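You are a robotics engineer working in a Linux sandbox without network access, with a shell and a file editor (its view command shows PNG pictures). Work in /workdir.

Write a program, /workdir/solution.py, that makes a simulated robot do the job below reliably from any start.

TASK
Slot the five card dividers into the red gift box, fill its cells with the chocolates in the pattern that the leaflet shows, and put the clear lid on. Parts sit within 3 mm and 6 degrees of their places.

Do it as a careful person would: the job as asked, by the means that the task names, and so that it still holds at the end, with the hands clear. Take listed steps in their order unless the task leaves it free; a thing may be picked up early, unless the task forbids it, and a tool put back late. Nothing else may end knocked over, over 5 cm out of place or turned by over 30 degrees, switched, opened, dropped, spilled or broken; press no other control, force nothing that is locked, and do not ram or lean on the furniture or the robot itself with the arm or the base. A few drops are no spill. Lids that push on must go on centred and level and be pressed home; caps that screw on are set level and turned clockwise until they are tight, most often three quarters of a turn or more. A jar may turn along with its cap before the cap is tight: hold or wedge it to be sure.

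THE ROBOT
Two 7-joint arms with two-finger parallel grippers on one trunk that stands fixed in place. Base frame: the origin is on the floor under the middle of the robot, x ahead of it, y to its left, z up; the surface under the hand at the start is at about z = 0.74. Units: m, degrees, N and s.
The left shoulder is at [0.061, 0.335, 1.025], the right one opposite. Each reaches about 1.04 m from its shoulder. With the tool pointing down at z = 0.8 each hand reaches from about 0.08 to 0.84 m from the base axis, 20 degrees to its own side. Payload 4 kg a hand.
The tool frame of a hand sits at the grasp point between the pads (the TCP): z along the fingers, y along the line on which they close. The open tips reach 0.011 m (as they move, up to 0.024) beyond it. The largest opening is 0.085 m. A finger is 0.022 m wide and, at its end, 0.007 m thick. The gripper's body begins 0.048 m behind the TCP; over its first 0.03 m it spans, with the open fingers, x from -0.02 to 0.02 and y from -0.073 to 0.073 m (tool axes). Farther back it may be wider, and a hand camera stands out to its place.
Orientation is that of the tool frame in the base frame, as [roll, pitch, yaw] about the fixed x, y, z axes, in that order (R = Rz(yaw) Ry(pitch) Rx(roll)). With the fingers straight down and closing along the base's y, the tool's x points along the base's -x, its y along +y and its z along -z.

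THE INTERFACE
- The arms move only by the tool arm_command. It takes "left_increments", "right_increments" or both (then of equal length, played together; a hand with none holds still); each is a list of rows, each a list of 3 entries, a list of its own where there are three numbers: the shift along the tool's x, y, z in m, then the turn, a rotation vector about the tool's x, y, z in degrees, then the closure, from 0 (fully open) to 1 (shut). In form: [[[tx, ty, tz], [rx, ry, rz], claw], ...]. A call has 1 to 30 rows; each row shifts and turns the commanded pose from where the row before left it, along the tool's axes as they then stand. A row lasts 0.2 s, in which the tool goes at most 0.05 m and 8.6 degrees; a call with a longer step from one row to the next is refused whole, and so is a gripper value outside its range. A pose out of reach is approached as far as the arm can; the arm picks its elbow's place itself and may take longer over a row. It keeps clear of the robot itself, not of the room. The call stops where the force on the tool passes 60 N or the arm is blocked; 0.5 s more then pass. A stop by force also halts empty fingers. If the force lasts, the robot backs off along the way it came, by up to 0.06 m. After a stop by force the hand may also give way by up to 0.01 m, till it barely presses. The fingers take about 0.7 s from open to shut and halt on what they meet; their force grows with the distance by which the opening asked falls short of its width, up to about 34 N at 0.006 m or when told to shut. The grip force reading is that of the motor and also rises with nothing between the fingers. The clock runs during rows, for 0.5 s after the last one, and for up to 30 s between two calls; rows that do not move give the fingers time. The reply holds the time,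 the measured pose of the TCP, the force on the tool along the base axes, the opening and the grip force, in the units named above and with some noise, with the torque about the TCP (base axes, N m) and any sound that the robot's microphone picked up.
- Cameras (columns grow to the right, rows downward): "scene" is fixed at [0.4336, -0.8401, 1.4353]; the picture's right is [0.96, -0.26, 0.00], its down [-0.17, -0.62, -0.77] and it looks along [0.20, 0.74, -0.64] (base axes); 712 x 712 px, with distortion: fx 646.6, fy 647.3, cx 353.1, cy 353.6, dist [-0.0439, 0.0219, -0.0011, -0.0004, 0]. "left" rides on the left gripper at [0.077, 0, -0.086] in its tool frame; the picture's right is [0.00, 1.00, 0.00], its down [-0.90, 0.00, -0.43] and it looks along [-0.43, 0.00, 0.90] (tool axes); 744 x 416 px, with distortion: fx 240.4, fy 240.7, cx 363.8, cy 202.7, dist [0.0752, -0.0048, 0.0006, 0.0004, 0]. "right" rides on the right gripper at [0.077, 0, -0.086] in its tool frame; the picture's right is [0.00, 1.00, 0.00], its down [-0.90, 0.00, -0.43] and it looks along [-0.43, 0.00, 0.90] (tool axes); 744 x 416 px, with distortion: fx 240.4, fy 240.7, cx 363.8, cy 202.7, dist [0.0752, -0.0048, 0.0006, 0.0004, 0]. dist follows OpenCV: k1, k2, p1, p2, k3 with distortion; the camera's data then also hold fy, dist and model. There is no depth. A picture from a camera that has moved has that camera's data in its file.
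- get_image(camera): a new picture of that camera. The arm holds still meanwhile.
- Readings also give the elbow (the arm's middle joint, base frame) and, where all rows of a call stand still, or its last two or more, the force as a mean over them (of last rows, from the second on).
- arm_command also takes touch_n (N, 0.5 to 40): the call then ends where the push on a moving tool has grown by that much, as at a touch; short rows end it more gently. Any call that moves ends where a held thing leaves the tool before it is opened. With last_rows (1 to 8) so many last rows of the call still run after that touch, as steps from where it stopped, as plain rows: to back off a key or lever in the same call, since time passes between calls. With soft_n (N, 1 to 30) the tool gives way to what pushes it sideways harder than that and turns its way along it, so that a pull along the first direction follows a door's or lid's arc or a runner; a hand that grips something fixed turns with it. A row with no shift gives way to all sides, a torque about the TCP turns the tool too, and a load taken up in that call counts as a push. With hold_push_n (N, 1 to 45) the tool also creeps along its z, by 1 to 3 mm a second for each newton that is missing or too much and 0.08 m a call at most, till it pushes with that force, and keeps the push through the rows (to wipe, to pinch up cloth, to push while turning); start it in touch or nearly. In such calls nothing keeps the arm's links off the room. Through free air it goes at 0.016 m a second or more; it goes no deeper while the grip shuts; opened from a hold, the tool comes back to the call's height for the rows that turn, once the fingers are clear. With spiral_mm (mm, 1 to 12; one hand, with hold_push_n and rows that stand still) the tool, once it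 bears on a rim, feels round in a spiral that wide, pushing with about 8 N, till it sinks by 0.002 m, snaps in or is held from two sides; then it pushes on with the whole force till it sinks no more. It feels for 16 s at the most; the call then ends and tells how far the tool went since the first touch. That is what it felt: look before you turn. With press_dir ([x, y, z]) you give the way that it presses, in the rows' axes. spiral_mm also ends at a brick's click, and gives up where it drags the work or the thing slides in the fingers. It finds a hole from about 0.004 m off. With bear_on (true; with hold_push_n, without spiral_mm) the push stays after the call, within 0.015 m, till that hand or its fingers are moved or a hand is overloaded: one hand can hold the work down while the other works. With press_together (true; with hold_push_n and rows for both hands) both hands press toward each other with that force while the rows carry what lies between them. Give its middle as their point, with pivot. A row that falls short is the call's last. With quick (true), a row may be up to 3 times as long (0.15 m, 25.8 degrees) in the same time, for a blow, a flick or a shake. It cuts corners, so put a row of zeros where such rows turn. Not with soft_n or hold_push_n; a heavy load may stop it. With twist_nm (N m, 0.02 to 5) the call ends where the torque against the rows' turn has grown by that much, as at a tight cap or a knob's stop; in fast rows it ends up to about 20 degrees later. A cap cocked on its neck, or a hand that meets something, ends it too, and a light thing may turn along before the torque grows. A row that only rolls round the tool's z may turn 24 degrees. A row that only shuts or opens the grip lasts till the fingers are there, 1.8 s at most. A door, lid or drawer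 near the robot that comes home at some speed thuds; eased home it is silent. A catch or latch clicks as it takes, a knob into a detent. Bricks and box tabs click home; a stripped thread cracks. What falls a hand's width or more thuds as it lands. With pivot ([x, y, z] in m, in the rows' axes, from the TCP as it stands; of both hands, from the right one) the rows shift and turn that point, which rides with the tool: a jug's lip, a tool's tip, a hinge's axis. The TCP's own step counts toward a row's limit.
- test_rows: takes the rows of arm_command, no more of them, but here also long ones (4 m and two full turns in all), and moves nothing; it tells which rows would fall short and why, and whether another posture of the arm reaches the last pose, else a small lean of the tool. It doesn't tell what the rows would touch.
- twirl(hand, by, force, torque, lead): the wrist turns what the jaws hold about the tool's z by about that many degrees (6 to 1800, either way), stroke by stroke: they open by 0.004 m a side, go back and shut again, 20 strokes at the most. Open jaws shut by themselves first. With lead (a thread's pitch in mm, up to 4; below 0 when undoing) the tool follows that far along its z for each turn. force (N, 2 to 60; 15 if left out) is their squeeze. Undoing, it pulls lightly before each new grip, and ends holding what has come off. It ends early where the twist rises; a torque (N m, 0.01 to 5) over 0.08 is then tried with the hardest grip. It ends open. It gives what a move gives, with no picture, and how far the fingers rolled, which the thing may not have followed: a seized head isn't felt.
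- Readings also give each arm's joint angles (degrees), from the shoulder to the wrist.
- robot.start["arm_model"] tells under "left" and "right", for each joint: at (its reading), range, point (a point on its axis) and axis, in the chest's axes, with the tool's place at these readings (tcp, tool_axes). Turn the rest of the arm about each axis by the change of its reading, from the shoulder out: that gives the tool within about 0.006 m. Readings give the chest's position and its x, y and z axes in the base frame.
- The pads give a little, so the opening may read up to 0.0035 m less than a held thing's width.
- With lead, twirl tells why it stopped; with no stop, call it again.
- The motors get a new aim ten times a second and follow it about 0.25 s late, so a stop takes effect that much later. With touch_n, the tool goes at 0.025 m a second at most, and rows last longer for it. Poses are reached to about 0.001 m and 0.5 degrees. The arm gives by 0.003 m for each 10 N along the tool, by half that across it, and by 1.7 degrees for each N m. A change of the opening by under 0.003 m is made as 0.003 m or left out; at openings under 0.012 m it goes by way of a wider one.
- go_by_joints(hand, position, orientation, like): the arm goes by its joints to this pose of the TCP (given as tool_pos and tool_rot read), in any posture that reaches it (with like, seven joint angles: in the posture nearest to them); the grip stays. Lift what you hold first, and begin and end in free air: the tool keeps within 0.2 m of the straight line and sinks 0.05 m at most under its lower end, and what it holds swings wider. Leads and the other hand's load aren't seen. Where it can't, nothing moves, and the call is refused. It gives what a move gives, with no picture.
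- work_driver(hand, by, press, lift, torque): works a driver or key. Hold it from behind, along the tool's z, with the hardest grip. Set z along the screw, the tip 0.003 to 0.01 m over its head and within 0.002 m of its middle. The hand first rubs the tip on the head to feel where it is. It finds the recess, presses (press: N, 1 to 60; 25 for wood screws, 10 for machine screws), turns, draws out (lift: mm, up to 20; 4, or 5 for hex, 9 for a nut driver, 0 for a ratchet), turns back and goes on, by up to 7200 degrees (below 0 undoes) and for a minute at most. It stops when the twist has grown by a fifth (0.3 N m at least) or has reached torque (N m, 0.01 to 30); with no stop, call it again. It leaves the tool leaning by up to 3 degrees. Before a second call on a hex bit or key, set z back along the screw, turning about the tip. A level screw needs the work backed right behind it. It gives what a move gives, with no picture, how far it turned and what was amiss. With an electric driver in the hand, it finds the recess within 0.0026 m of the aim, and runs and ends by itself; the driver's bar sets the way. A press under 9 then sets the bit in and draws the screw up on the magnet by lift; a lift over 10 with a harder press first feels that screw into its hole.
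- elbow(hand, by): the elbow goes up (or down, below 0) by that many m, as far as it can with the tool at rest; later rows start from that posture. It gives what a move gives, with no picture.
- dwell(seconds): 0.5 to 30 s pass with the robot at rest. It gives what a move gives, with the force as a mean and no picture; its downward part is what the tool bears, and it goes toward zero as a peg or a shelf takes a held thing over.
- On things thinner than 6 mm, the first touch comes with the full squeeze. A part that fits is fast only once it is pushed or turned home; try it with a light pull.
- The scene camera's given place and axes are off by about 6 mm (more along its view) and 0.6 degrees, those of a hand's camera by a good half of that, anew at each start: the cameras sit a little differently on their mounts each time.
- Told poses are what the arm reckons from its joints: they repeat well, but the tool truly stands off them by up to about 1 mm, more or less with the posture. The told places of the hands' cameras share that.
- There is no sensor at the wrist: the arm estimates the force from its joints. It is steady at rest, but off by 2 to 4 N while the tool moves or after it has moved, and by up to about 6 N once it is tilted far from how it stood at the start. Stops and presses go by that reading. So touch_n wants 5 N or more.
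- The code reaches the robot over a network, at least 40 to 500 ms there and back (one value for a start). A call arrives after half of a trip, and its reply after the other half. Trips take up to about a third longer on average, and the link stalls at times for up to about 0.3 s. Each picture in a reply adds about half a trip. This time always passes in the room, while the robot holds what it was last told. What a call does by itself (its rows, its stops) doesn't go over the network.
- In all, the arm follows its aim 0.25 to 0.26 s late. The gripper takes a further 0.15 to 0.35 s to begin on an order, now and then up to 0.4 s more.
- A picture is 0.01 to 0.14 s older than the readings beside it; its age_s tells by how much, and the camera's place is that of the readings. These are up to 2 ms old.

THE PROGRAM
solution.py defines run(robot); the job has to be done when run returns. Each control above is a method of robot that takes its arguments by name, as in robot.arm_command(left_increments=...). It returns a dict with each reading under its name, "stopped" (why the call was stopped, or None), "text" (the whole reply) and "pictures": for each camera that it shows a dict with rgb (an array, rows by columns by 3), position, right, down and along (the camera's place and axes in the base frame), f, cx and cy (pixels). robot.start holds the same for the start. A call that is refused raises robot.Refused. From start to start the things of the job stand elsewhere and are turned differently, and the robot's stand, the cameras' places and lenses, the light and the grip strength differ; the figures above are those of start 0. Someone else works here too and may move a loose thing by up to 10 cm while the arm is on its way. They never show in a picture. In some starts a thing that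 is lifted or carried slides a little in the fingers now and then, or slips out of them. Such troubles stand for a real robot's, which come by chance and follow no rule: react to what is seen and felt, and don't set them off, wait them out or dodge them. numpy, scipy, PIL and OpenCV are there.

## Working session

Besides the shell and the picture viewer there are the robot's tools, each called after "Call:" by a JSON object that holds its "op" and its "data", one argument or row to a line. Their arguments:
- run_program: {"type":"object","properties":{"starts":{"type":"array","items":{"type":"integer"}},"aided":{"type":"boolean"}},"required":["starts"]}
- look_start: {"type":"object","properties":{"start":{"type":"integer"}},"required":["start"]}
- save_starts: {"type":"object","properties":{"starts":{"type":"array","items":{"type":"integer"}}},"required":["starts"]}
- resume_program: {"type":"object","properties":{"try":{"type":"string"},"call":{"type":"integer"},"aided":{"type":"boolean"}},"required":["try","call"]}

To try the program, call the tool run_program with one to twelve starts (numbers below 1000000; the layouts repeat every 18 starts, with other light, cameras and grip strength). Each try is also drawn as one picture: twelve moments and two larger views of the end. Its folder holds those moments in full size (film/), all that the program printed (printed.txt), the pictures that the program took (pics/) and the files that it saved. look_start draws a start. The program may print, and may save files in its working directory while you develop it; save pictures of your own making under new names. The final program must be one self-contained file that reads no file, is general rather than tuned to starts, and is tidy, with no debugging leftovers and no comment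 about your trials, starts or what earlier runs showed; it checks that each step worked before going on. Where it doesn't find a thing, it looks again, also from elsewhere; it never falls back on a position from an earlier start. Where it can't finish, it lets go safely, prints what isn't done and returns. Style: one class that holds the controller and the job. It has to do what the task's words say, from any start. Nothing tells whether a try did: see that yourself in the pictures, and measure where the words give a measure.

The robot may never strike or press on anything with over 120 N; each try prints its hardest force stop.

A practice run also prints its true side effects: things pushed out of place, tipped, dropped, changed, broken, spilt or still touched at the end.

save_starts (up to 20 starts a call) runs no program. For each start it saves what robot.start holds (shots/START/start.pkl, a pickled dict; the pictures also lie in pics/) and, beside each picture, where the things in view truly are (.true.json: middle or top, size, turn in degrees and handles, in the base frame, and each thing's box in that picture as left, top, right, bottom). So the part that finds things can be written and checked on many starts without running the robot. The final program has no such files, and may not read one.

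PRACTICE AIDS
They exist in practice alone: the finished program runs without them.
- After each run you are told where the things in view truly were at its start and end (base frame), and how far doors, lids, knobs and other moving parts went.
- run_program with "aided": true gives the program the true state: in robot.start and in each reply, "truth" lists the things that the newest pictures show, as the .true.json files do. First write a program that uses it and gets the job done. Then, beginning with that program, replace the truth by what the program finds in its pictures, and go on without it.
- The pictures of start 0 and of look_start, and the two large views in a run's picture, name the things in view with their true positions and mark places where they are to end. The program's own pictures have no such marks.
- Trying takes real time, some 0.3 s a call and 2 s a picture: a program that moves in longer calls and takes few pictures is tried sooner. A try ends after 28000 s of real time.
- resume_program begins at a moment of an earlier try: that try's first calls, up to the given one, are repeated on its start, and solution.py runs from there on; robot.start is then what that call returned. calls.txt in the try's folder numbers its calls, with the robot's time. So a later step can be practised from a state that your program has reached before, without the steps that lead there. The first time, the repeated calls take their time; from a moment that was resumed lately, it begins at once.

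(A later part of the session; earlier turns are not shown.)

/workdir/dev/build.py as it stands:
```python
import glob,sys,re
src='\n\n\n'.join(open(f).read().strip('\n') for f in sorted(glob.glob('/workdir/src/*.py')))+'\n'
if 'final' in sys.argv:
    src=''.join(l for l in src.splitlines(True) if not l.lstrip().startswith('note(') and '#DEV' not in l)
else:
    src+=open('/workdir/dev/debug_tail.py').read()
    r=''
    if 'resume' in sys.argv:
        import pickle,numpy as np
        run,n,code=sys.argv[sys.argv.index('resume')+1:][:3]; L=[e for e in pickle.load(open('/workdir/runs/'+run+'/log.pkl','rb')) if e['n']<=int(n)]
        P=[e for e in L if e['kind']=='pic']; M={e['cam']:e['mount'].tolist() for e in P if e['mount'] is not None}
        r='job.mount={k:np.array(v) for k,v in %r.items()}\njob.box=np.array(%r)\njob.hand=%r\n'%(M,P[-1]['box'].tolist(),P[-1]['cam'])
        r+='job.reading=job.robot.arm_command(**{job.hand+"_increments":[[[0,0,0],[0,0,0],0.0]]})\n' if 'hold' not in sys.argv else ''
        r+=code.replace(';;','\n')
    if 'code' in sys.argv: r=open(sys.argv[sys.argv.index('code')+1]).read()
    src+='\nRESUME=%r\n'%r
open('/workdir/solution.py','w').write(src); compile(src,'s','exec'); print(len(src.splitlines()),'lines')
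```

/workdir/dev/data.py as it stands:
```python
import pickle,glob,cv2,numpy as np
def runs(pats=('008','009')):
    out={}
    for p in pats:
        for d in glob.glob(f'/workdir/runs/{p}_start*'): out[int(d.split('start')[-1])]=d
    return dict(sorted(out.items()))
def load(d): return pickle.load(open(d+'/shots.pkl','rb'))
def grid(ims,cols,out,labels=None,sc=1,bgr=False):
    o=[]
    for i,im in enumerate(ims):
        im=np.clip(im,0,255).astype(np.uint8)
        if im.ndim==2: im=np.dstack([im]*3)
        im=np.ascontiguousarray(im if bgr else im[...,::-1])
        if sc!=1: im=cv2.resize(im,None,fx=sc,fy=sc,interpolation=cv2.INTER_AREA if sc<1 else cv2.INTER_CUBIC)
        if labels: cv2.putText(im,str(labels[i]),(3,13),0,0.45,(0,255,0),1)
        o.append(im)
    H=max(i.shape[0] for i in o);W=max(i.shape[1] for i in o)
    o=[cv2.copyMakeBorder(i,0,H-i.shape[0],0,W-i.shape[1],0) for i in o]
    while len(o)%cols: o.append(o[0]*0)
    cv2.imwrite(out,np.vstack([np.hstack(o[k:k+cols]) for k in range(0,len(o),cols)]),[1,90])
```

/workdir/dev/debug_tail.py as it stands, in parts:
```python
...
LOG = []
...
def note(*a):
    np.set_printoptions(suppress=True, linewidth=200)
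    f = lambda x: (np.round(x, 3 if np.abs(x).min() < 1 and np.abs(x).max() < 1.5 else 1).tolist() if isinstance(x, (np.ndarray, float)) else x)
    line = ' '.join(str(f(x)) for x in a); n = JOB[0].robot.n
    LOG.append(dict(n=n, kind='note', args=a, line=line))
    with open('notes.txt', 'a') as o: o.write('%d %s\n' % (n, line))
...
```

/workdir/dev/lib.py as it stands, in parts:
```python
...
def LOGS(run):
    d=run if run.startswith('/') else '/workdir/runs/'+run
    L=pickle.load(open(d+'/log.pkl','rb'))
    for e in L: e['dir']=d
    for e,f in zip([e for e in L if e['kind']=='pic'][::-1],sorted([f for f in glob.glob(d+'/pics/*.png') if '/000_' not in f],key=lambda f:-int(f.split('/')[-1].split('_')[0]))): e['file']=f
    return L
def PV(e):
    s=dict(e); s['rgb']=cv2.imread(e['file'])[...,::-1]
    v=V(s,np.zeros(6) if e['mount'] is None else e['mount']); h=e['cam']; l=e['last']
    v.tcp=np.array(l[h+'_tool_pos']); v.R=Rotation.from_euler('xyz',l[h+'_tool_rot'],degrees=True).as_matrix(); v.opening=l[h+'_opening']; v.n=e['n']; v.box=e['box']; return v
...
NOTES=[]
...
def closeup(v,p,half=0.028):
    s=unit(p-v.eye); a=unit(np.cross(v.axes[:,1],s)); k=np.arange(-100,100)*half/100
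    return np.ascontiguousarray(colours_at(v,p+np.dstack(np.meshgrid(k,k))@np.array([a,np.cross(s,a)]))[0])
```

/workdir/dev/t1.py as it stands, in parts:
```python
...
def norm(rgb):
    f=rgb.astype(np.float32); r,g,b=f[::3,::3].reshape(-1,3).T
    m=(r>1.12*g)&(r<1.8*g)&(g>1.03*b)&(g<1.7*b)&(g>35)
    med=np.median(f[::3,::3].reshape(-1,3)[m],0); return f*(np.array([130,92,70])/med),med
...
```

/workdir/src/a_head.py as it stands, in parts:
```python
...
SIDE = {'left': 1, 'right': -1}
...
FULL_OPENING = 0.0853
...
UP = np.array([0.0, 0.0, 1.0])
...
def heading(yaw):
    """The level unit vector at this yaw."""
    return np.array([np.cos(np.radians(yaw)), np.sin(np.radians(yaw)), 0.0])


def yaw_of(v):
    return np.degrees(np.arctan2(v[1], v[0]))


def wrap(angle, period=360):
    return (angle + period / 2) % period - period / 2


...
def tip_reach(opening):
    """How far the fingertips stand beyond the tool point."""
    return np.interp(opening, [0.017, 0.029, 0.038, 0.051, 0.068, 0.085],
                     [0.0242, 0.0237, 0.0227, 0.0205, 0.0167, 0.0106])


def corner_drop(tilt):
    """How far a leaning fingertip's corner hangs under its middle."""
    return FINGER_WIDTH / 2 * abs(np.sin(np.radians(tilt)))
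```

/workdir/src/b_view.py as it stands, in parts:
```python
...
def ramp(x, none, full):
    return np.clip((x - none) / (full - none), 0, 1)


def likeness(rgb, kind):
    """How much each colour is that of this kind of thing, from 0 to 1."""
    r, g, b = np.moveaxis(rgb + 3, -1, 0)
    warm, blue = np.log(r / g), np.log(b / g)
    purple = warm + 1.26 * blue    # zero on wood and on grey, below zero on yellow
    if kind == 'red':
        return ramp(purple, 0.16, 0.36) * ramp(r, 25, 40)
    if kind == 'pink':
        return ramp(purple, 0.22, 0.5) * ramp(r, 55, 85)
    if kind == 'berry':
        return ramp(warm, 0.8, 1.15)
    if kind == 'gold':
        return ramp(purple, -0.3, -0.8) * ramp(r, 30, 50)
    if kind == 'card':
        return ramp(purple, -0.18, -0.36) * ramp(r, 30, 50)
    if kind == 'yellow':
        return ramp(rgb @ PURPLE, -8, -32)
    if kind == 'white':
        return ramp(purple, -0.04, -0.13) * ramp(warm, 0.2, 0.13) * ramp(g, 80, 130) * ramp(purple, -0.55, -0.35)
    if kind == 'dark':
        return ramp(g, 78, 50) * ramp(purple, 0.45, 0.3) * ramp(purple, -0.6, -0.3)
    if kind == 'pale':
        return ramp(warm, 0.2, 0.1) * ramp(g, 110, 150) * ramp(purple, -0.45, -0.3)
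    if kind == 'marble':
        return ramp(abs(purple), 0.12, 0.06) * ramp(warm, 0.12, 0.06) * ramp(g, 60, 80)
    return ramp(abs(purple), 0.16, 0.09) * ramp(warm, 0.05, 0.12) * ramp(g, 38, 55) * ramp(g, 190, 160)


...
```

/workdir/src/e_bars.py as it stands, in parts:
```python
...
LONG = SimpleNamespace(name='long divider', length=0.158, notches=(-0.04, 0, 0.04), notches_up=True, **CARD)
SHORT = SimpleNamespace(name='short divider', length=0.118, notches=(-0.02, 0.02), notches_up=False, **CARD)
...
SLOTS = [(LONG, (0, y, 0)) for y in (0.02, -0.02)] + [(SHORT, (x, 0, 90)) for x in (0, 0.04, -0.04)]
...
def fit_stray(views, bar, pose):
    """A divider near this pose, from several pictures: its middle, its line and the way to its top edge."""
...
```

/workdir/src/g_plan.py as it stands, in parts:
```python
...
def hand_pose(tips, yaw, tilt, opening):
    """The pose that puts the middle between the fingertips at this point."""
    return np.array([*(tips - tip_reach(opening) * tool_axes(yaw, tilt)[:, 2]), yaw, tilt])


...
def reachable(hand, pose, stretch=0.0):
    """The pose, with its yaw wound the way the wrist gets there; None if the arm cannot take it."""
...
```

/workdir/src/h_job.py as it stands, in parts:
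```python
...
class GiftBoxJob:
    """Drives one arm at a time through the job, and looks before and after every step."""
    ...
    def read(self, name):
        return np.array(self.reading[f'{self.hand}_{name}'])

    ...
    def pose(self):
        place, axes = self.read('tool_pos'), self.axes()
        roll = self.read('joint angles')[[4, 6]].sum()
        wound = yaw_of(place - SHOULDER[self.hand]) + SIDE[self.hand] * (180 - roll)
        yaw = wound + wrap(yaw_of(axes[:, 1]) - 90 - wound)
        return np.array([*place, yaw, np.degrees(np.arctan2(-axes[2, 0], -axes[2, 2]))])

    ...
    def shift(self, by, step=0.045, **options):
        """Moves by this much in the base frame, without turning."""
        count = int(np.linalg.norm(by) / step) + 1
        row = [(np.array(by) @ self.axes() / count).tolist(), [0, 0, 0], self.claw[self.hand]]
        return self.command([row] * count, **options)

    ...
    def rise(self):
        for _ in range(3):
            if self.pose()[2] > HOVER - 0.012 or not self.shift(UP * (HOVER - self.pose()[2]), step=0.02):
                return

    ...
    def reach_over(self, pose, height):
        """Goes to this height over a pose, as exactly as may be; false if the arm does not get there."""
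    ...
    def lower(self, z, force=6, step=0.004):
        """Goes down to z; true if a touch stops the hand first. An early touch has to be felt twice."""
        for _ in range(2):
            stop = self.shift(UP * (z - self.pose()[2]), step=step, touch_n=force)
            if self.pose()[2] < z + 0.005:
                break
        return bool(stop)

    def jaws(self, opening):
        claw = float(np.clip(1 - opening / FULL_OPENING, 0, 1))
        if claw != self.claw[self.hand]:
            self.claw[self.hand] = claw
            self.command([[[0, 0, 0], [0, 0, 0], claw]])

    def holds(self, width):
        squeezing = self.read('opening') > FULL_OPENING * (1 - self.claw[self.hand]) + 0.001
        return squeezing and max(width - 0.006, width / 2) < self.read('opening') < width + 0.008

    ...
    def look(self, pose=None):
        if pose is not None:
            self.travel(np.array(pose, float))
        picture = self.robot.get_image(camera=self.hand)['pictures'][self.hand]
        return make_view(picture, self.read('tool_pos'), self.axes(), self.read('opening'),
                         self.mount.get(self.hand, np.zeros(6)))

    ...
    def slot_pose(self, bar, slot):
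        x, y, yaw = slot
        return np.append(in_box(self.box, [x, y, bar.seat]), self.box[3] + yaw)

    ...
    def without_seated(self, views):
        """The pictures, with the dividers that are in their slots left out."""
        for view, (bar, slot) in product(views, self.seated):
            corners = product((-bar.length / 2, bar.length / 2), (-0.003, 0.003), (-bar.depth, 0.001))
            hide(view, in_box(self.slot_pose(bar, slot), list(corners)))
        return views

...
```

```bash
cd /workdir/dev && python rep2.py 027
```

```text
== 027_start72
B2 
24 DROP [42 l z18 tilt8 fit9 err[-1,-1,4] dyaw0 f0.72 dips[38,12]] B2 seat3 OK B2 
74 DROP [93 l z20 tilt9 fit10 err[0,0,3] dyaw0 f0.68 dips[35,14]] B2 seat4 OK B2 
122 DROP [140 s z18 tilt10 fit8 err[0,-3,3] dyaw0 f0.61 dips[7,10]] B2 seat3 OK B2 
173 DROP bad [191 s z21 tilt3 fit5 err[0,0,5] dyaw0 f0.57 dips[6,7]] B0 [211 s z21 tilt3 fit174 err[0,0,5] dyaw0 f0.60 dips[9,8]] eh-0 E12 eh-1 E12 eh-0 E12 eh-1 E12 [267 s z21 tilt3 fit5 err[-1,0,3] dyaw0 f0.70 dips[10,12]] B2 seat2 OK B2 
297 DROP [314 s z29 tilt3 fit3 err[0,3,4] dyaw0 f0.66 dips[5,7]] B2 held[1,-5,0,0] seat3 OK | tilts [0, 0, 0, 2, 4]
== 027_start73
B2 
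25 DROP [45 l z20 tilt9 fit9 err[1,1,2] dyaw0 f0.91 dips[30,13]] B2 seat12 seat12 seat3 OK B2 
91 DROP bad [108 l z29 tilt13 fit12 err[0,0,3] dyaw0 f0.46 dips[48,14]] B2 seat3 OK B2 
142 DROP [161 s z8 tilt0 fit6 err[0,1,3] dyaw0 f0.90 dips[9,9]] B2 seat2 OK B2 
193 DROP [211 s z8 tilt0 fit6 err[-1,2,1] dyaw0 f0.82 dips[9,14]] B2 OK B2 
243 DROP [260 s z8 tilt0 fit7 err[1,2,2] dyaw0 f0.88 dips[11,12]] B2 seat16 seat12 seat7 held[-3,2,0,0] seat11 seat7 seat7 seat6 OK | tilts [0, 0, 0, 0, 0]
== 027_start74
B2 
24 DROP [41 l z15 tilt90 fit87 err[0,-1,0] dyaw0 f0.97 dips[5,63]] eh-1 E16 meet B3 
61 stopped in row 3 (left hand): the arm was blocked; the commanded pose  
62 stopped in row 3 (left hand): the arm was blocked; the commanded pose  
FAILED Refused: row 1 steps farther than a row can; nothing moved | tilts [0, 90, 0, 0, 0]
== 027_start75
B2 
24 DROP [42 l z10 tilt91 fit85 err[1,1,2] dyaw0 f0.92 dips[9,54]] eh15 eh0 E16 meet B2 
69 stopped in row 9 (right hand): the held thing left the tool; the comma [100 l z1 tilt90 fit85 err[1,1,1] dyaw0 f0.96 dips[4,52]] eh3 
105 stopped in row 1 (right hand): the held thing left the tool; the comma E12 eh2 
115 stopped in row 1 (left hand): the held thing left the tool; the comman E12 eh5 E12 [138 l z1 tilt90 fit94 err[0,0,4] dyaw0 f0.96 dips[45,8]] eh0 E16 
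147 stopped in row 2 (left hand): the held thing left the tool; the comman B2 OK [221 l z1 tilt90 fit93 err[1,0,3] dyaw0 f0.96 dips[46,7]] eh0 E16 
229 stopped in row 3 (left hand): the held thing left the tool; the comman [246 l z1 tilt90 fit90 err[1,0,3] dyaw0 f0.96 dips[45,7]] eh2 E16 
253 stopped in row 4 (left hand): the held thing left the tool; the comman [273 l z1 tilt90 fit92 err[1,0,4] dyaw0 f0.96 dips[7,46]] eh-0 
281 stopped in row 1 (left hand): the held thing left the tool; the comman E12 eh-0 E12 eh0 
297 stopped in row 1 (right hand): the held thing left the tool; the comma E12 eh-1 
303 stopped in row 1 (right hand): the held thing left the tool; the comma E12 [352 l z1 tilt90 fit91 err[1,0,3] dyaw0 f0.95 dips[8,45]] eh1 E16 
359 stopped in row 4 (left hand): the held thing left the tool; the comman [378 l z1 tilt90 fit90 err[1,1,3] dyaw0 f0.95 dips[9,42]] eh-0 
384 stopped in row 1 (left hand): the held thing left the tool; the comman E12 eh-1 E11 eh0 E16 
402 stopped in row 22 (right hand): the held thing left the tool; the comm [421 l z1 tilt90 fit96 err[-1,1,0] dyaw0 f0.88 dips[4,54]] eh2 E16 meet B2 
443 DROP 
FAILED RuntimeError: the long divider could not be fitted | tilts [103, 0, 0, 0, 0]
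== 027_start76
B2 
21 DROP [41 l z16 tilt0 fit6 err[0,0,4] dyaw0 f0.63 dips[33,18]] B2 seat13 seat3 OK B2 
75 DROP OK B2 
90 DROP [107 s z31 tilt3 fit8 err[-1,1,3] dyaw0 f0.73 dips[13,17]] B2 seat3 OK B2 
135 DROP [155 s z16 tilt0 fit173 err[0,0,4] dyaw0 f0.64 dips[12,12]] eh6 E12 eh4 E12 [186 s z16 tilt0 fit174 err[0,0,5] dyaw0 f0.64 dips[12,10]] eh7 E12 eh3 E12 [215 s z16 tilt0 fit4 err[0,2,4] dyaw0 f0.54 dips[10,11]] B0 B2 OK B2 
253 DROP [271 s z20 tilt13 fit13 err[0,1,3] dyaw0 f0.27 dips[9,16]] [277 s z12 tilt0 fit28 err[24,-77,-13] dyaw-52 f-0.01 dips[37,76]] [289 s z20 tilt13 fit14 err[0,0,2] dyaw0 f0.32 dips[10,19]] [295 s z12 tilt0 fit157 err[33,-86,-6] dyaw-53 f-0.04 dips[63,19]] [307 s z20 tilt13 fit13 err[0,-1,3] dyaw0 f0.40 dips[9,15]] [313 s z12 tilt0 fit149 err[33,-84,-3] dyaw-55 f-0.01 dips[71,40]] B0 B0 B0 B0 B0 B0 B0 B0 B0 [446 s z20 tilt13 fit14 err[0,-1,2] dyaw0 f0.35 dips[11,17]] [452 s z12 tilt0 fit157 err[35,-88,-5] dyaw-53 f-0.06 dips[31,15]] [464 s z20 tilt13 fit12 err[0,0,2] dyaw0 f0.35 dips[10,18]] [470 s z12 tilt0 fit159 err[32,-87,-6] dyaw-50 f-0.03 dips[76,20]] [482 s z20 tilt13 fit13 err[-1,0,2] dyaw1 f0.32 dips[9,17]] [488 s z12 tilt0 fit159 err[33,-87,-5] dyaw-52 f-0.03 dips[77,20]] 
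FAILED RuntimeError: the short divider could not be fitted | tilts [0, 0, 0, 0, 13]
== 027_start77
B2 
24 DROP [41 l z15 tilt90 fit95 err[-1,-1,1] dyaw0 f0.87 dips[7,58]] eh-1 E16 meet B3 OK B2 
105 DROP [123 l z1 tilt90 fit94 err[-1,0,1] dyaw0 f0.84 dips[67,5]] eh5 E16 
134 stopped in row 6 (left hand): the held thing left the tool; the comman [151 l z8 tilt0 fit4 err[-1,-1,2] dyaw0 f0.76 dips[31,10]] B2 seat2 OK B2 
180 DROP [197 s z8 tilt0 fit8 err[-1,1,3] dyaw1 f0.92 dips[5,7]] B0 [217 s z1 tilt90 fit100 err[-1,1,3] dyaw1 f0.89 dips[63,5]] eh1 E16 
227 stopped in row 1 (left hand): the held thing left the tool; the comman [243 s z1 tilt90 fit89 err[-1,1,1] dyaw0 f0.92 dips[52,4]] eh1 E16 meet B2 
262 stopped in row 4 (left hand): the arm was blocked; the commanded pose  
263 stopped in row 2 (left hand): the arm was blocked; the commanded pose  
264 stopped in row 2 (left hand): the arm was blocked (forearm on somethin 
FAILED Refused: row 1 steps farther than a row can; nothing moved | tilts [0, 0, 90, 0, 0]
```

```bash
cd /workdir/dev && python -c "
from lib import *
def tips(r,h):
    R=Rotation.from_euler('xyz',r[h+'_tool_rot'],degrees=True).as_matrix(); t=np.degrees(np.arccos(-R[2,2]))
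    return round(((np.array(r[h+'_tool_pos'])+R[:,2]*tip_reach(r[h+'_opening']))[2]-corner_drop(t)-0.74)*1e3,1),round(t)
for run in ('027_start75','027_start77'):
  L=LOGS(run); A={e['n']:e for e in L if e['kind']=='arm'}
  for e in L:
    if e['kind']=='note' and e['args'][0]=='edges':
      n=e['n']; r0,r1=A[n-1]['reading'],A[n]['reading']; h=min(SIDE,key=lambda h:r1[h+'_tool_pos'][2])
      lost=[m-n for m in range(n,n+7) if m in A and 'held thing' in (A[m]['reading']['stopped'] or '')]
      print(run[-2:],n,h,tips(r0,h),'touch' if r0['stopped'] else '-',r0[h+'_ft_force'][2],'->',tips(r1,h),r1[h+'_ft_force'][2],e['line'],'lost',lost)
for run,a,b in (('027_start74',48,63),('027_start77',250,265),('027_start77',48,63)):
  print(run)
  for e in LOGS(run):
    if e['kind']=='arm' and a<=e['n']<=b:
      r=e['reading']; k=(np.round(r['left_tool_pos'],2).tolist(),np.round(r['left_tool_rot']).tolist(),np.round(r['left_joint angles']).tolist())
      if k!=globals().get('last'): print(e['n'],*k,(r['stopped'] or '')[30:90])
      last=k
"
```

```text
75 53 left (np.float64(14.3), 0) - 0.9 -> (np.float64(13.9), 0) 0.0 edges 15.9 19.6 lost []
75 105 right (np.float64(0.3), 0) touch 2.1 -> (np.float64(2.9), 0) 0.2 edges 11.9 0.2 lost [0]
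75 115 left (np.float64(-0.1), 0) touch 2.4 -> (np.float64(1.9), 0) 0.3 edges 12.4 0.2 lost [0]
75 123 left (np.float64(2.2), 0) touch 1.9 -> (np.float64(2.3), 0) 2.4 edges 12.4 0.8 lost []
75 146 left (np.float64(-0.2), 0) - 1.9 -> (np.float64(-0.1), 0) 2.8 edges 15.9 15.3 lost [1]
75 226 left (np.float64(-0.1), 0) - 3.8 -> (np.float64(-0.0), 0) 5.3 edges 15.9 17.9 lost [3]
75 252 left (np.float64(-0.2), 0) touch 1.2 -> (np.float64(-0.1), 0) 0.4 edges 15.9 19.2 lost [1]
75 281 left (np.float64(-0.2), 0) - 1.2 -> (np.float64(2.2), 0) 0.2 edges 11.9 0.2 lost [0]
75 287 left (np.float64(0.7), 0) - -0.1 -> (np.float64(2.0), 0) 2.8 edges 11.9 0.1 lost []
75 297 right (np.float64(0.5), 0) - 1.5 -> (np.float64(2.8), 0) 1.0 edges 12.4 0.8 lost [0, 6]
75 303 right (np.float64(0.4), 0) - -0.2 -> (np.float64(2.6), 0) -0.6 edges 11.9 0.1 lost [0]
75 358 left (np.float64(-0.4), 0) - 2.8 -> (np.float64(0.2), 0) 4.9 edges 15.9 18.0 lost [1]
75 384 left (np.float64(-0.1), 0) - 2.0 -> (np.float64(2.0), 0) 1.8 edges 11.9 0.1 lost [0]
75 392 left (np.float64(0.4), 0) - -0.6 -> (np.float64(2.0), 0) 3.6 edges 11.1 0.2 lost []
75 400 right (np.float64(0.3), 0) - 2.5 -> (np.float64(0.3), 0) 2.7 edges 15.9 18.5 lost [2]
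75 426 right (np.float64(0.4), 0) touch 1.9 -> (np.float64(0.5), 0) 1.1 edges 15.9 15.7 lost []
77 48 left (np.float64(8.2), 0) - -0.3 -> (np.float64(8.0), 0) -0.3 edges 15.9 19.8 lost []
77 131 left (np.float64(0.1), 0) touch -0.4 -> (np.float64(0.3), 0) -3.2 edges 15.9 22.5 lost [3]
77 223 left (np.float64(0.1), 0) - 0.2 -> (np.float64(0.1), 0) 1.7 edges 15.9 20.6 lost [4]
77 250 left (np.float64(0.1), 0) - 1.9 -> (np.float64(0.1), 0) 4.4 edges 15.9 22.0 lost []
027_start74
48 [0.66, 0.2, 0.84] [180.0, 0.0, -64.0] [13.0, 52.0, 2.0, 63.0, -2.0, 65.0, 53.0] 
49 [0.47, -0.0, 0.9] [-180.0, 0.0, 180.0] [23.0, 40.0, -28.0, 82.0, 19.0, 63.0, 126.0] 
50 [0.47, -0.0, 0.9] [-90.0, -0.0, -180.0] [-41.0, 114.0, -88.0, 109.0, 37.0, 24.0, 165.0] 
58 [0.47, -0.0, 0.9] [-90.0, -0.0, -180.0] [-41.0, 114.0, -89.0, 109.0, 37.0, 24.0, 165.0] 
60 [0.47, 0.18, 0.9] [-90.0, -0.0, -180.0] [-63.0, 115.0, -92.0, 103.0, 30.0, 52.0, 170.0] 
61 [0.47, 0.17, 0.9] [-98.0, 0.0, -180.0] [-61.0, 107.0, -91.0, 106.0, 33.0, 47.0, 165.0] the arm was blocked; the commanded pose is now the measured 
62 [0.47, 0.15, 0.9] [-108.0, 0.0, 180.0] [-58.0, 97.0, -89.0, 109.0, 35.0, 43.0, 157.0] the arm was blocked; the commanded pose is now the measured 
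027_start77
250 [0.46, -0.07, 0.76] [180.0, 0.0, -34.0] [42.0, 52.0, -4.0, 80.0, 4.0, 48.0, -14.0] 
251 [0.46, -0.07, 0.84] [180.0, 0.0, -34.0] [42.0, 46.0, -5.0, 77.0, 4.0, 57.0, -13.0] 
252 [0.47, 0.0, 0.9] [-180.0, -0.0, -180.0] [15.0, 44.0, -44.0, 81.0, 31.0, 67.0, 117.0] 
253 [0.47, 0.0, 0.9] [-90.0, 0.0, 180.0] [-41.0, 114.0, -89.0, 109.0, 37.0, 25.0, 165.0] 
254 [0.47, 0.0, 0.9] [-90.0, -0.0, 180.0] [-41.0, 114.0, -89.0, 108.0, 37.0, 25.0, 165.0] 
262 [0.46, 0.08, 0.9] [-90.0, -1.0, 178.0] [-52.0, 118.0, -93.0, 108.0, 39.0, 41.0, 162.0] the arm was blocked; the commanded pose is now the measured 
263 [0.46, 0.08, 0.9] [-92.0, -1.0, 178.0] [-52.0, 116.0, -93.0, 108.0, 40.0, 40.0, 161.0] the arm was blocked; the commanded pose is now the measured 
264 [0.46, 0.08, 0.9] [-93.0, -1.0, 179.0] [-52.0, 115.0, -93.0, 108.0, 40.0, 39.0, 160.0] the arm was blocked (forearm on something outside); the comm
027_start77
48 [0.73, 0.17, 0.77] [-180.0, 0.0, -56.0] [14.0, 67.0, 4.0, 42.0, -3.0, 71.0, 44.0] 
49 [0.73, 0.17, 0.84] [-180.0, 0.0, -56.0] [14.0, 64.0, 3.0, 38.0, -3.0, 79.0, 44.0] 
50 [0.47, -0.0, 0.9] [-180.0, 0.0, -0.0] [49.0, 37.0, 17.0, 83.0, -12.0, 62.0, -29.0] 
51 [0.47, 0.0, 0.9] [90.0, -0.0, 0.0] [-31.0, 82.0, -52.0, 109.0, -64.0, 40.0, 74.0] 
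59 [0.47, -0.0, 0.9] [90.0, -0.0, -0.0] [-31.0, 81.0, -52.0, 109.0, -64.0, 41.0, 73.0] 
60 [0.47, 0.0, 0.9] [90.0, -0.0, 0.0] [-32.0, 82.0, -52.0, 110.0, -65.0, 40.0, 74.0] 
61 [0.47, 0.18, 0.9] [90.0, -0.0, 0.0] [-48.0, 74.0, -40.0, 104.0, -46.0, 64.0, 61.0] 
62 [0.47, 0.18, 0.9] [-180.0, -0.0, -0.0] [17.0, 26.0, -4.0, 101.0, 3.0, 52.0, -22.0] 
63 [0.47, 0.18, 0.9] [-180.0, 0.0, -0.0] [17.0, 27.0, -4.0, 100.0, 3.0, 53.0, -22.0] 
```

```bash
cd /workdir && cat > /tmp/x.py <<'E'
job.rise()
def card():
    job.jaws(FULL_OPENING); job.look()
    T=[t for t in LOG[-1]['truth'] if 'long' in t['name'] and t['centre'][2]<0.745]
    return T[0] if T else None
for rep in range(2):
  for off,ask,push,slow in product((0,0.065),(0.0145,0.012),(0,1),(1,)):
    t=card()
    if t is None: break
    g=[reachable('left',hand_pose(np.array([*t['centre'][:2],0.74])-heading(t['yaw']+a)*off,t['yaw']+a,0,0.016)) for a in (0,180)]
    g=min([p for p in g if p is not None],key=lambda p:abs(p[3]-job.pose()[3]))
    job.jaws(0.022); job.reach_over(g,0.015); job.lower(g[2]-0.003,step=0.002)
    if push: job.shift(UP*-0.003,step=0.002)
    z0=job.pose()[2]-g[2]; f0=job.read('ft_force')[2]
    job.jaws(ask+0.0035); job.jaws(ask); o=job.read('opening'); z1=job.pose()[2]-g[2]; f=job.read('grasp_force')
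    t0=job.reading['t']; job.shift(UP*(0.012+0.003*push),step=0.004); held=0
    for k in range(8):
        if not job.holds(0.016): break
        held=job.reading['t']-t0; job.shift(heading(g[3]+90*(k//2))*0.02*(-1)**k,step=0.02)
    note('X',off,ask*1e3,push,'z',z0*1e3,z1*1e3,'f',float(f0),'open',o*1e3,float(f),'held',held,job.holds(0.016))
    job.lower(g[2]+0.002); job.jaws(0.024); job.rise()
E
python dev/build.py resume 027_start75 138 "$(cat /tmp/x.py)"
```

```text
1630 lines
```

Call:
{"op": "resume_program", "data": {
  "try": "runs/027_start75",
  "call": 138,
  "aided": true
}}

```text
start 75: the program ran to its end; ended at 641 s after 300 calls; force stops 0; side effects: none; picture: runs/028_start75/film.png
truly, at the start (base frame, m): red gift box middle [0.625, 0.086, 0.751], turned -91.0 degrees; long card divider middle [0.607, 0.351, 0.756], turned -93.0 degrees; long card divider middle [0.544, 0.354, 0.756], turned -93.0 degrees; short card divider middle [0.48, 0.358, 0.756], turned -93.0 degrees; short card divider middle [0.512, 0.356, 0.756], turned -93.0 degrees; short card divider middle [0.576, 0.352, 0.756], turned -93.0 degrees; dark chocolate middle [0.531, -0.323, 0.752], turned 61.0 degrees; dark chocolate middle [0.549, -0.11, 0.752], turned 143.0 degrees; dark chocolate middle [0.614, 0.209, 0.752], turned 6.0 degrees; dark chocolate middle [0.787, -0.159, 0.752], turned 14.0 degrees; raspberry chocolate middle [0.506, 0.062, 0.751], turned 128.0 degrees; raspberry chocolate middle [0.578, -0.052, 0.763], turned 55.0 degrees; raspberry chocolate middle [0.746, -0.258, 0.763], turned 82.0 degrees; raspberry chocolate middle [0.534, -0.234, 0.751], turned 92.0 degrees; white truffle middle [0.807, -0.041, 0.752], turned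 -107.0 degrees; white truffle middle [0.713, -0.092, 0.764], turned -85.0 degrees
truly, at the end (base frame, m): red gift box middle [0.625, 0.086, 0.751], turned -91.0 degrees; long card divider middle [0.423, -0.063, 0.741], turned -118.0 degrees; long card divider middle [0.543, 0.354, 0.756], turned -93.0 degrees; short card divider middle [0.479, 0.358, 0.756], turned -93.0 degrees; short card divider middle [0.511, 0.356, 0.756], turned -93.0 degrees; short card divider middle [0.575, 0.352, 0.756], turned -93.0 degrees; dark chocolate middle [0.531, -0.323, 0.752], turned 61.0 degrees; dark chocolate middle [0.549, -0.11, 0.752], turned 143.0 degrees; dark chocolate middle [0.614, 0.209, 0.752], turned 6.0 degrees; dark chocolate middle [0.787, -0.159, 0.752], turned 14.0 degrees; raspberry chocolate middle [0.506, 0.062, 0.751], turned 128.0 degrees; raspberry chocolate middle [0.578, -0.052, 0.763], turned 55.0 degrees; raspberry chocolate middle [0.746, -0.258, 0.763], turned 82.0 degrees; raspberry chocolate middle [0.534, -0.234, 0.751], turned 92.0 degrees; white truffle middle [0.807, -0.041, 0.752], turned -107.0 degrees; white truffle middle [0.713, -0.092, 0.764], turned -85.0 degrees
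```

```bash
cd /workdir && grep -E " X |FAIL|Error" runs/028*/notes.txt
```

```text
10 X 0 14.5 0 z -0.3 2.2 f 2.1 open 14.9 0.2 held 0 False
33 X 0 14.5 1 z -0.5 -0.2 f 9.6 open 15.9 19.3 held 9.5 True
53 X 0 12.0 0 z -0.4 -0.2 f 4.2 open 15.9 18.6 held 11.1 True
68 X 0 12.0 1 z -0.3 -0.2 f 6.1 open 15.9 18.6 held 3.8 False
90 X 0.065 14.5 0 z -0.5 -0.2 f 3.4 open 15.9 23.8 held 8.8 True
112 X 0.065 14.5 1 z -0.4 -0.4 f 10.1 open 15.9 23.4 held 9.1 True
126 X 0.065 12.0 0 z -0.2 2.1 f 1.0 open 11.9 0.1 held 0 False
146 X 0.065 12.0 1 z -0.3 -0.1 f 5.5 open 15.9 17.4 held 9.5 True
165 X 0 14.5 0 z -0.3 -0.3 f 5.6 open 15.9 18.0 held 5.0 False
186 X 0 14.5 1 z -0.5 -0.2 f 9.5 open 15.9 19.1 held 8.9 True
205 X 0 12.0 0 z -0.3 -0.1 f 3.7 open 15.9 18.4 held 9.0 True
227 X 0 12.0 1 z -0.5 -0.2 f 7.0 open 15.9 18.7 held 9.0 True
242 X 0.065 14.5 0 z -0.4 2.2 f 5.2 open 14.0 0.1 held 0 False
263 X 0.065 14.5 1 z -0.4 -0.2 f 10.5 open 15.9 15.2 held 9.5 False
276 X 0.065 12.0 0 z -0.5 -0.1 f 3.8 open 15.9 17.9 held 1.6 False
297 X 0.065 12.0 1 z -0.7 -0.5 f 7.9 open 15.9 18.5 held 9.6 True
```

```bash
cd /workdir/dev && cat > t41.py <<'E'
from lib import *
from multiprocessing import Pool
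def cases(prefix):
    out=[]
    for run in sorted(glob.glob('/workdir/runs/'+prefix+'*')):
        P=[];k=0;rough=None
        for e in LOGS(run):
            if e['kind']=='pic': P.append(e)
            if e['kind']!='note': continue
            a=e['args']
            if a[0]=='rough': rough=np.array([a[1][0]/1e3,a[1][1]/1e3,0.755,a[1][2]])
            if a[0]=='after' and a[2] is not None and np.abs(a[2]).max()<3 and a[4]<7: k+=1
            if a[0]=='stray':
                T=[t for p in P[-3:] for t in p['truth'] if t['name'][:4]==a[1][:4] and 'divider' in t['name']]
                t=min(T,key=lambda t:np.linalg.norm(np.array(t['centre'][:2])-rough[:2]))
                if np.linalg.norm(np.array(t['centre'][:2])-rough[:2])<0.035 and not any(c[3]['centre']==t['centre'] for c in out): out.append((P[-3:],k,rough,t))
    return out
def views(c):
    Vs=[PV(e) for e in c[0]]; job=SimpleNamespace(box=Vs[0].box,seated=SLOTS[:c[1]]); job.slot_pose=lambda b,s: GiftBoxJob.slot_pose(job,b,s)
    return GiftBoxJob.without_seated(job,Vs)
def one(c):
    NOTES.clear(); t=c[3]; bar=LONG if 'long' in t['name'] else SHORT; fit_stray(views(c),bar,c[2]); a=NOTES[-1]
    return '%s %d %s z%d tilt%d fit%d err%s dyaw%.1f f%.2f dips%s'%(c[0][0]['dir'][-2:],c[0][0]['n'],a[1][0],t['centre'][2]*1e3-740,t['tilt'],np.degrees(np.arccos(a[4][2])),np.round(a[2]-np.array(t['centre'])*1e3).astype(int).tolist(),wrap(yaw_of(a[3])-t['yaw'],180),a[5],np.round(a[6]).astype(int).tolist()),(a[2]-np.array(t['centre'])*1e3)[2]
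if __name__=='__main__':
    C=sum([cases(p) for p in sys.argv[1].split(',')],[])
    with Pool(8) as p: R=p.map(one,C)
    if len(sys.argv)>2: print('\n'.join(r[0] for r in R))
    z=np.array([r[1] for r in R]); print(len(z),z.mean().round(1),z.std().round(1),z.min().round(1),z.max().round(1))
E
python - <<'E'
from t41 import *
C=cases('027'); ims=[];lab=[]
for c in C:
    if (c[0][0]['dir'][-2:],c[0][0]['n']) in (('76',267),('76',151),('77',193)):
        Vs=views(c)
        for v in Vs:
            ims.append(closeup(v,np.array(c[3]['centre']),0.08)); lab.append(str(v.n))
        for v in Vs:
            v.rgb=np.float32(likeness(v.rgb,'card')[...,None]*[255,255,255]); ims.append(closeup(v,np.array(c[3]['centre']),0.08)); lab.append('')
grid(ims,6,'/workdir/v/a.jpg',lab,1.5)
E
```

```text
(no output)
```

View /workdir/v/a.jpg

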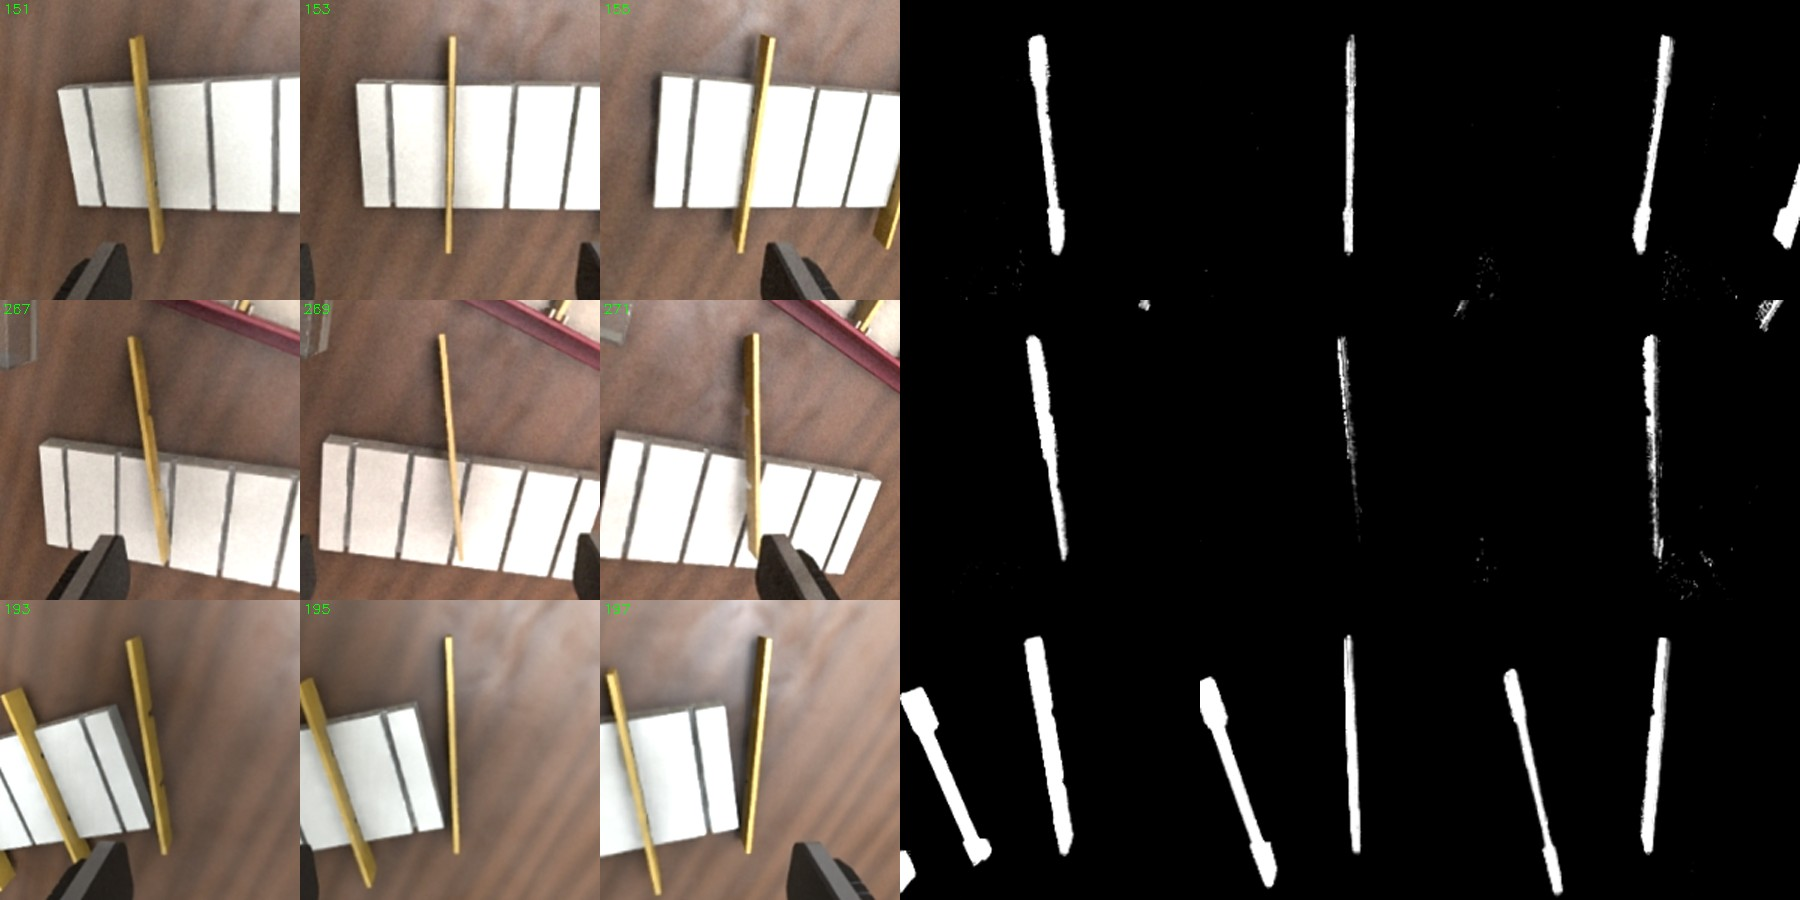

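```bash
cd /workdir/dev && cp ../src/b_view.py /tmp/b.py && for v in "[0.47,-2,1.69],-15,-55" "[0.47,-2,1.69],-20,-70" "[0.47,-2,1.69],-10,-90" "[0.6,-2,1.49],-10,-70"; do python - "$v" <<'E'
import sys
w,a,b=sys.argv[1].rsplit(',',2)
s=open('/tmp/b.py').read().replace("ramp(purple, -0.18, -0.36) * ramp(r, 30, 50)","ramp(rgb @ %s, %s, %s)"%(w.replace(',',', '),a,b)); open('/workdir/src/b_view.py','w').write(s)
E
echo $v; python t41.py 027 v > /tmp/o.txt; tail -1 /tmp/o.txt; grep -o " f[-0-9][0-9.]*" /tmp/o.txt | sort | head -4 | tr '\n' ' '; echo; done; cat /tmp/o.txt
```

```text
[0.47,-2,1.69],-15,-55
32 3.7 1.0 1.7 5.6
 f0.41  f0.41  f0.41  f0.47 
[0.47,-2,1.69],-20,-70
32 3.3 1.1 1.2 4.9
 f0.02  f0.06  f0.11  f0.14 
[0.47,-2,1.69],-10,-90
32 3.1 1.2 1.0 4.8
 f-0.01  f-0.02  f-0.07  f-0.11 
[0.6,-2,1.49],-10,-70
32 3.4 1.2 1.3 5.2
 f0.07  f0.11  f0.17  f0.20 
72 38 l z18 tilt8 fit8 err[-1, -1, 5] dyaw-0.3 f0.33 dips[49, 13]
72 89 l z20 tilt9 fit9 err[-1, -1, 4] dyaw0.3 f0.29 dips[35, 13]
72 136 s z18 tilt10 fit8 err[0, -3, 4] dyaw0.3 f0.17 dips[7, 9]
72 187 s z21 tilt3 fit4 err[0, -3, 5] dyaw0.3 f0.30 dips[7, 8]
72 207 s z21 tilt3 fit174 err[0, -2, 5] dyaw-0.3 f0.32 dips[9, 7]
72 310 s z29 tilt3 fit3 err[-1, 3, 5] dyaw-0.0 f0.33 dips[5, 6]
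73 41 l z20 tilt9 fit7 err[1, 1, 4] dyaw-0.1 f0.41 dips[32, 11]
73 104 l z29 tilt13 fit13 err[-1, 0, 3] dyaw-0.1 f0.20 dips[48, 15]
73 157 s z8 tilt0 fit177 err[-1, 2, 4] dyaw-0.3 f0.42 dips[11, 8]
73 207 s z8 tilt0 fit1 err[-2, 2, 3] dyaw-0.5 f0.30 dips[9, 12]
73 256 s z8 tilt0 fit177 err[0, 2, 4] dyaw-0.3 f0.43 dips[11, 10]
74 37 l z15 tilt90 fit92 err[0, -1, 2] dyaw0.0 f0.96 dips[5, 63]
75 38 l z10 tilt91 fit85 err[0, 0, 2] dyaw-1.0 f0.93 dips[52, 8]
75 96 l z1 tilt90 fit85 err[1, 1, 2] dyaw-0.3 f0.82 dips[3, 52]
75 134 l z1 tilt90 fit95 err[0, 0, 3] dyaw-0.7 f0.93 dips[44, 7]
75 217 l z1 tilt90 fit94 err[1, 0, 2] dyaw-0.3 f0.94 dips[8, 46]
75 242 l z1 tilt90 fit93 err[1, 0, 2] dyaw-0.0 f0.93 dips[46, 8]
75 348 l z1 tilt90 fit91 err[1, 0, 2] dyaw-0.2 f0.92 dips[43, 9]
75 374 l z1 tilt90 fit89 err[0, 0, 2] dyaw-0.7 f0.92 dips[44, 8]
75 417 l z1 tilt90 fit97 err[-1, 0, 1] dyaw0.3 f0.80 dips[53, 5]
76 37 l z16 tilt0 fit3 err[-1, 1, 4] dyaw0.3 f0.32 dips[35, 16]
76 103 s z31 tilt3 fit6 err[-1, 1, 4] dyaw0.6 f0.54 dips[12, 16]
76 151 s z16 tilt0 fit176 err[0, 1, 5] dyaw0.1 f0.32 dips[12, 10]
76 182 s z16 tilt0 fit176 err[0, 0, 5] dyaw-0.0 f0.35 dips[11, 9]
76 211 s z16 tilt0 fit177 err[0, 2, 5] dyaw-0.2 f0.29 dips[12, 11]
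76 267 s z20 tilt13 fit11 err[-1, 1, 4] dyaw-0.0 f0.11 dips[10, 14]
77 37 l z15 tilt90 fit95 err[-1, 0, 2] dyaw0.4 f0.93 dips[56, 6]
77 119 l z1 tilt90 fit94 err[-1, 0, 2] dyaw-0.2 f0.92 dips[68, 5]
77 147 l z8 tilt0 fit2 err[-1, -1, 4] dyaw-0.2 f0.07 dips[40, 18]
77 193 s z8 tilt0 fit176 err[-2, 0, 5] dyaw0.8 f0.56 dips[7, 6]
77 213 s z1 tilt90 fit95 err[-1, 0, 2] dyaw0.6 f0.92 dips[63, 5]
77 239 s z1 tilt90 fit94 err[-1, 0, 2] dyaw0.8 f0.81 dips[4, 52]
32 3.4 1.2 1.3 5.2
```

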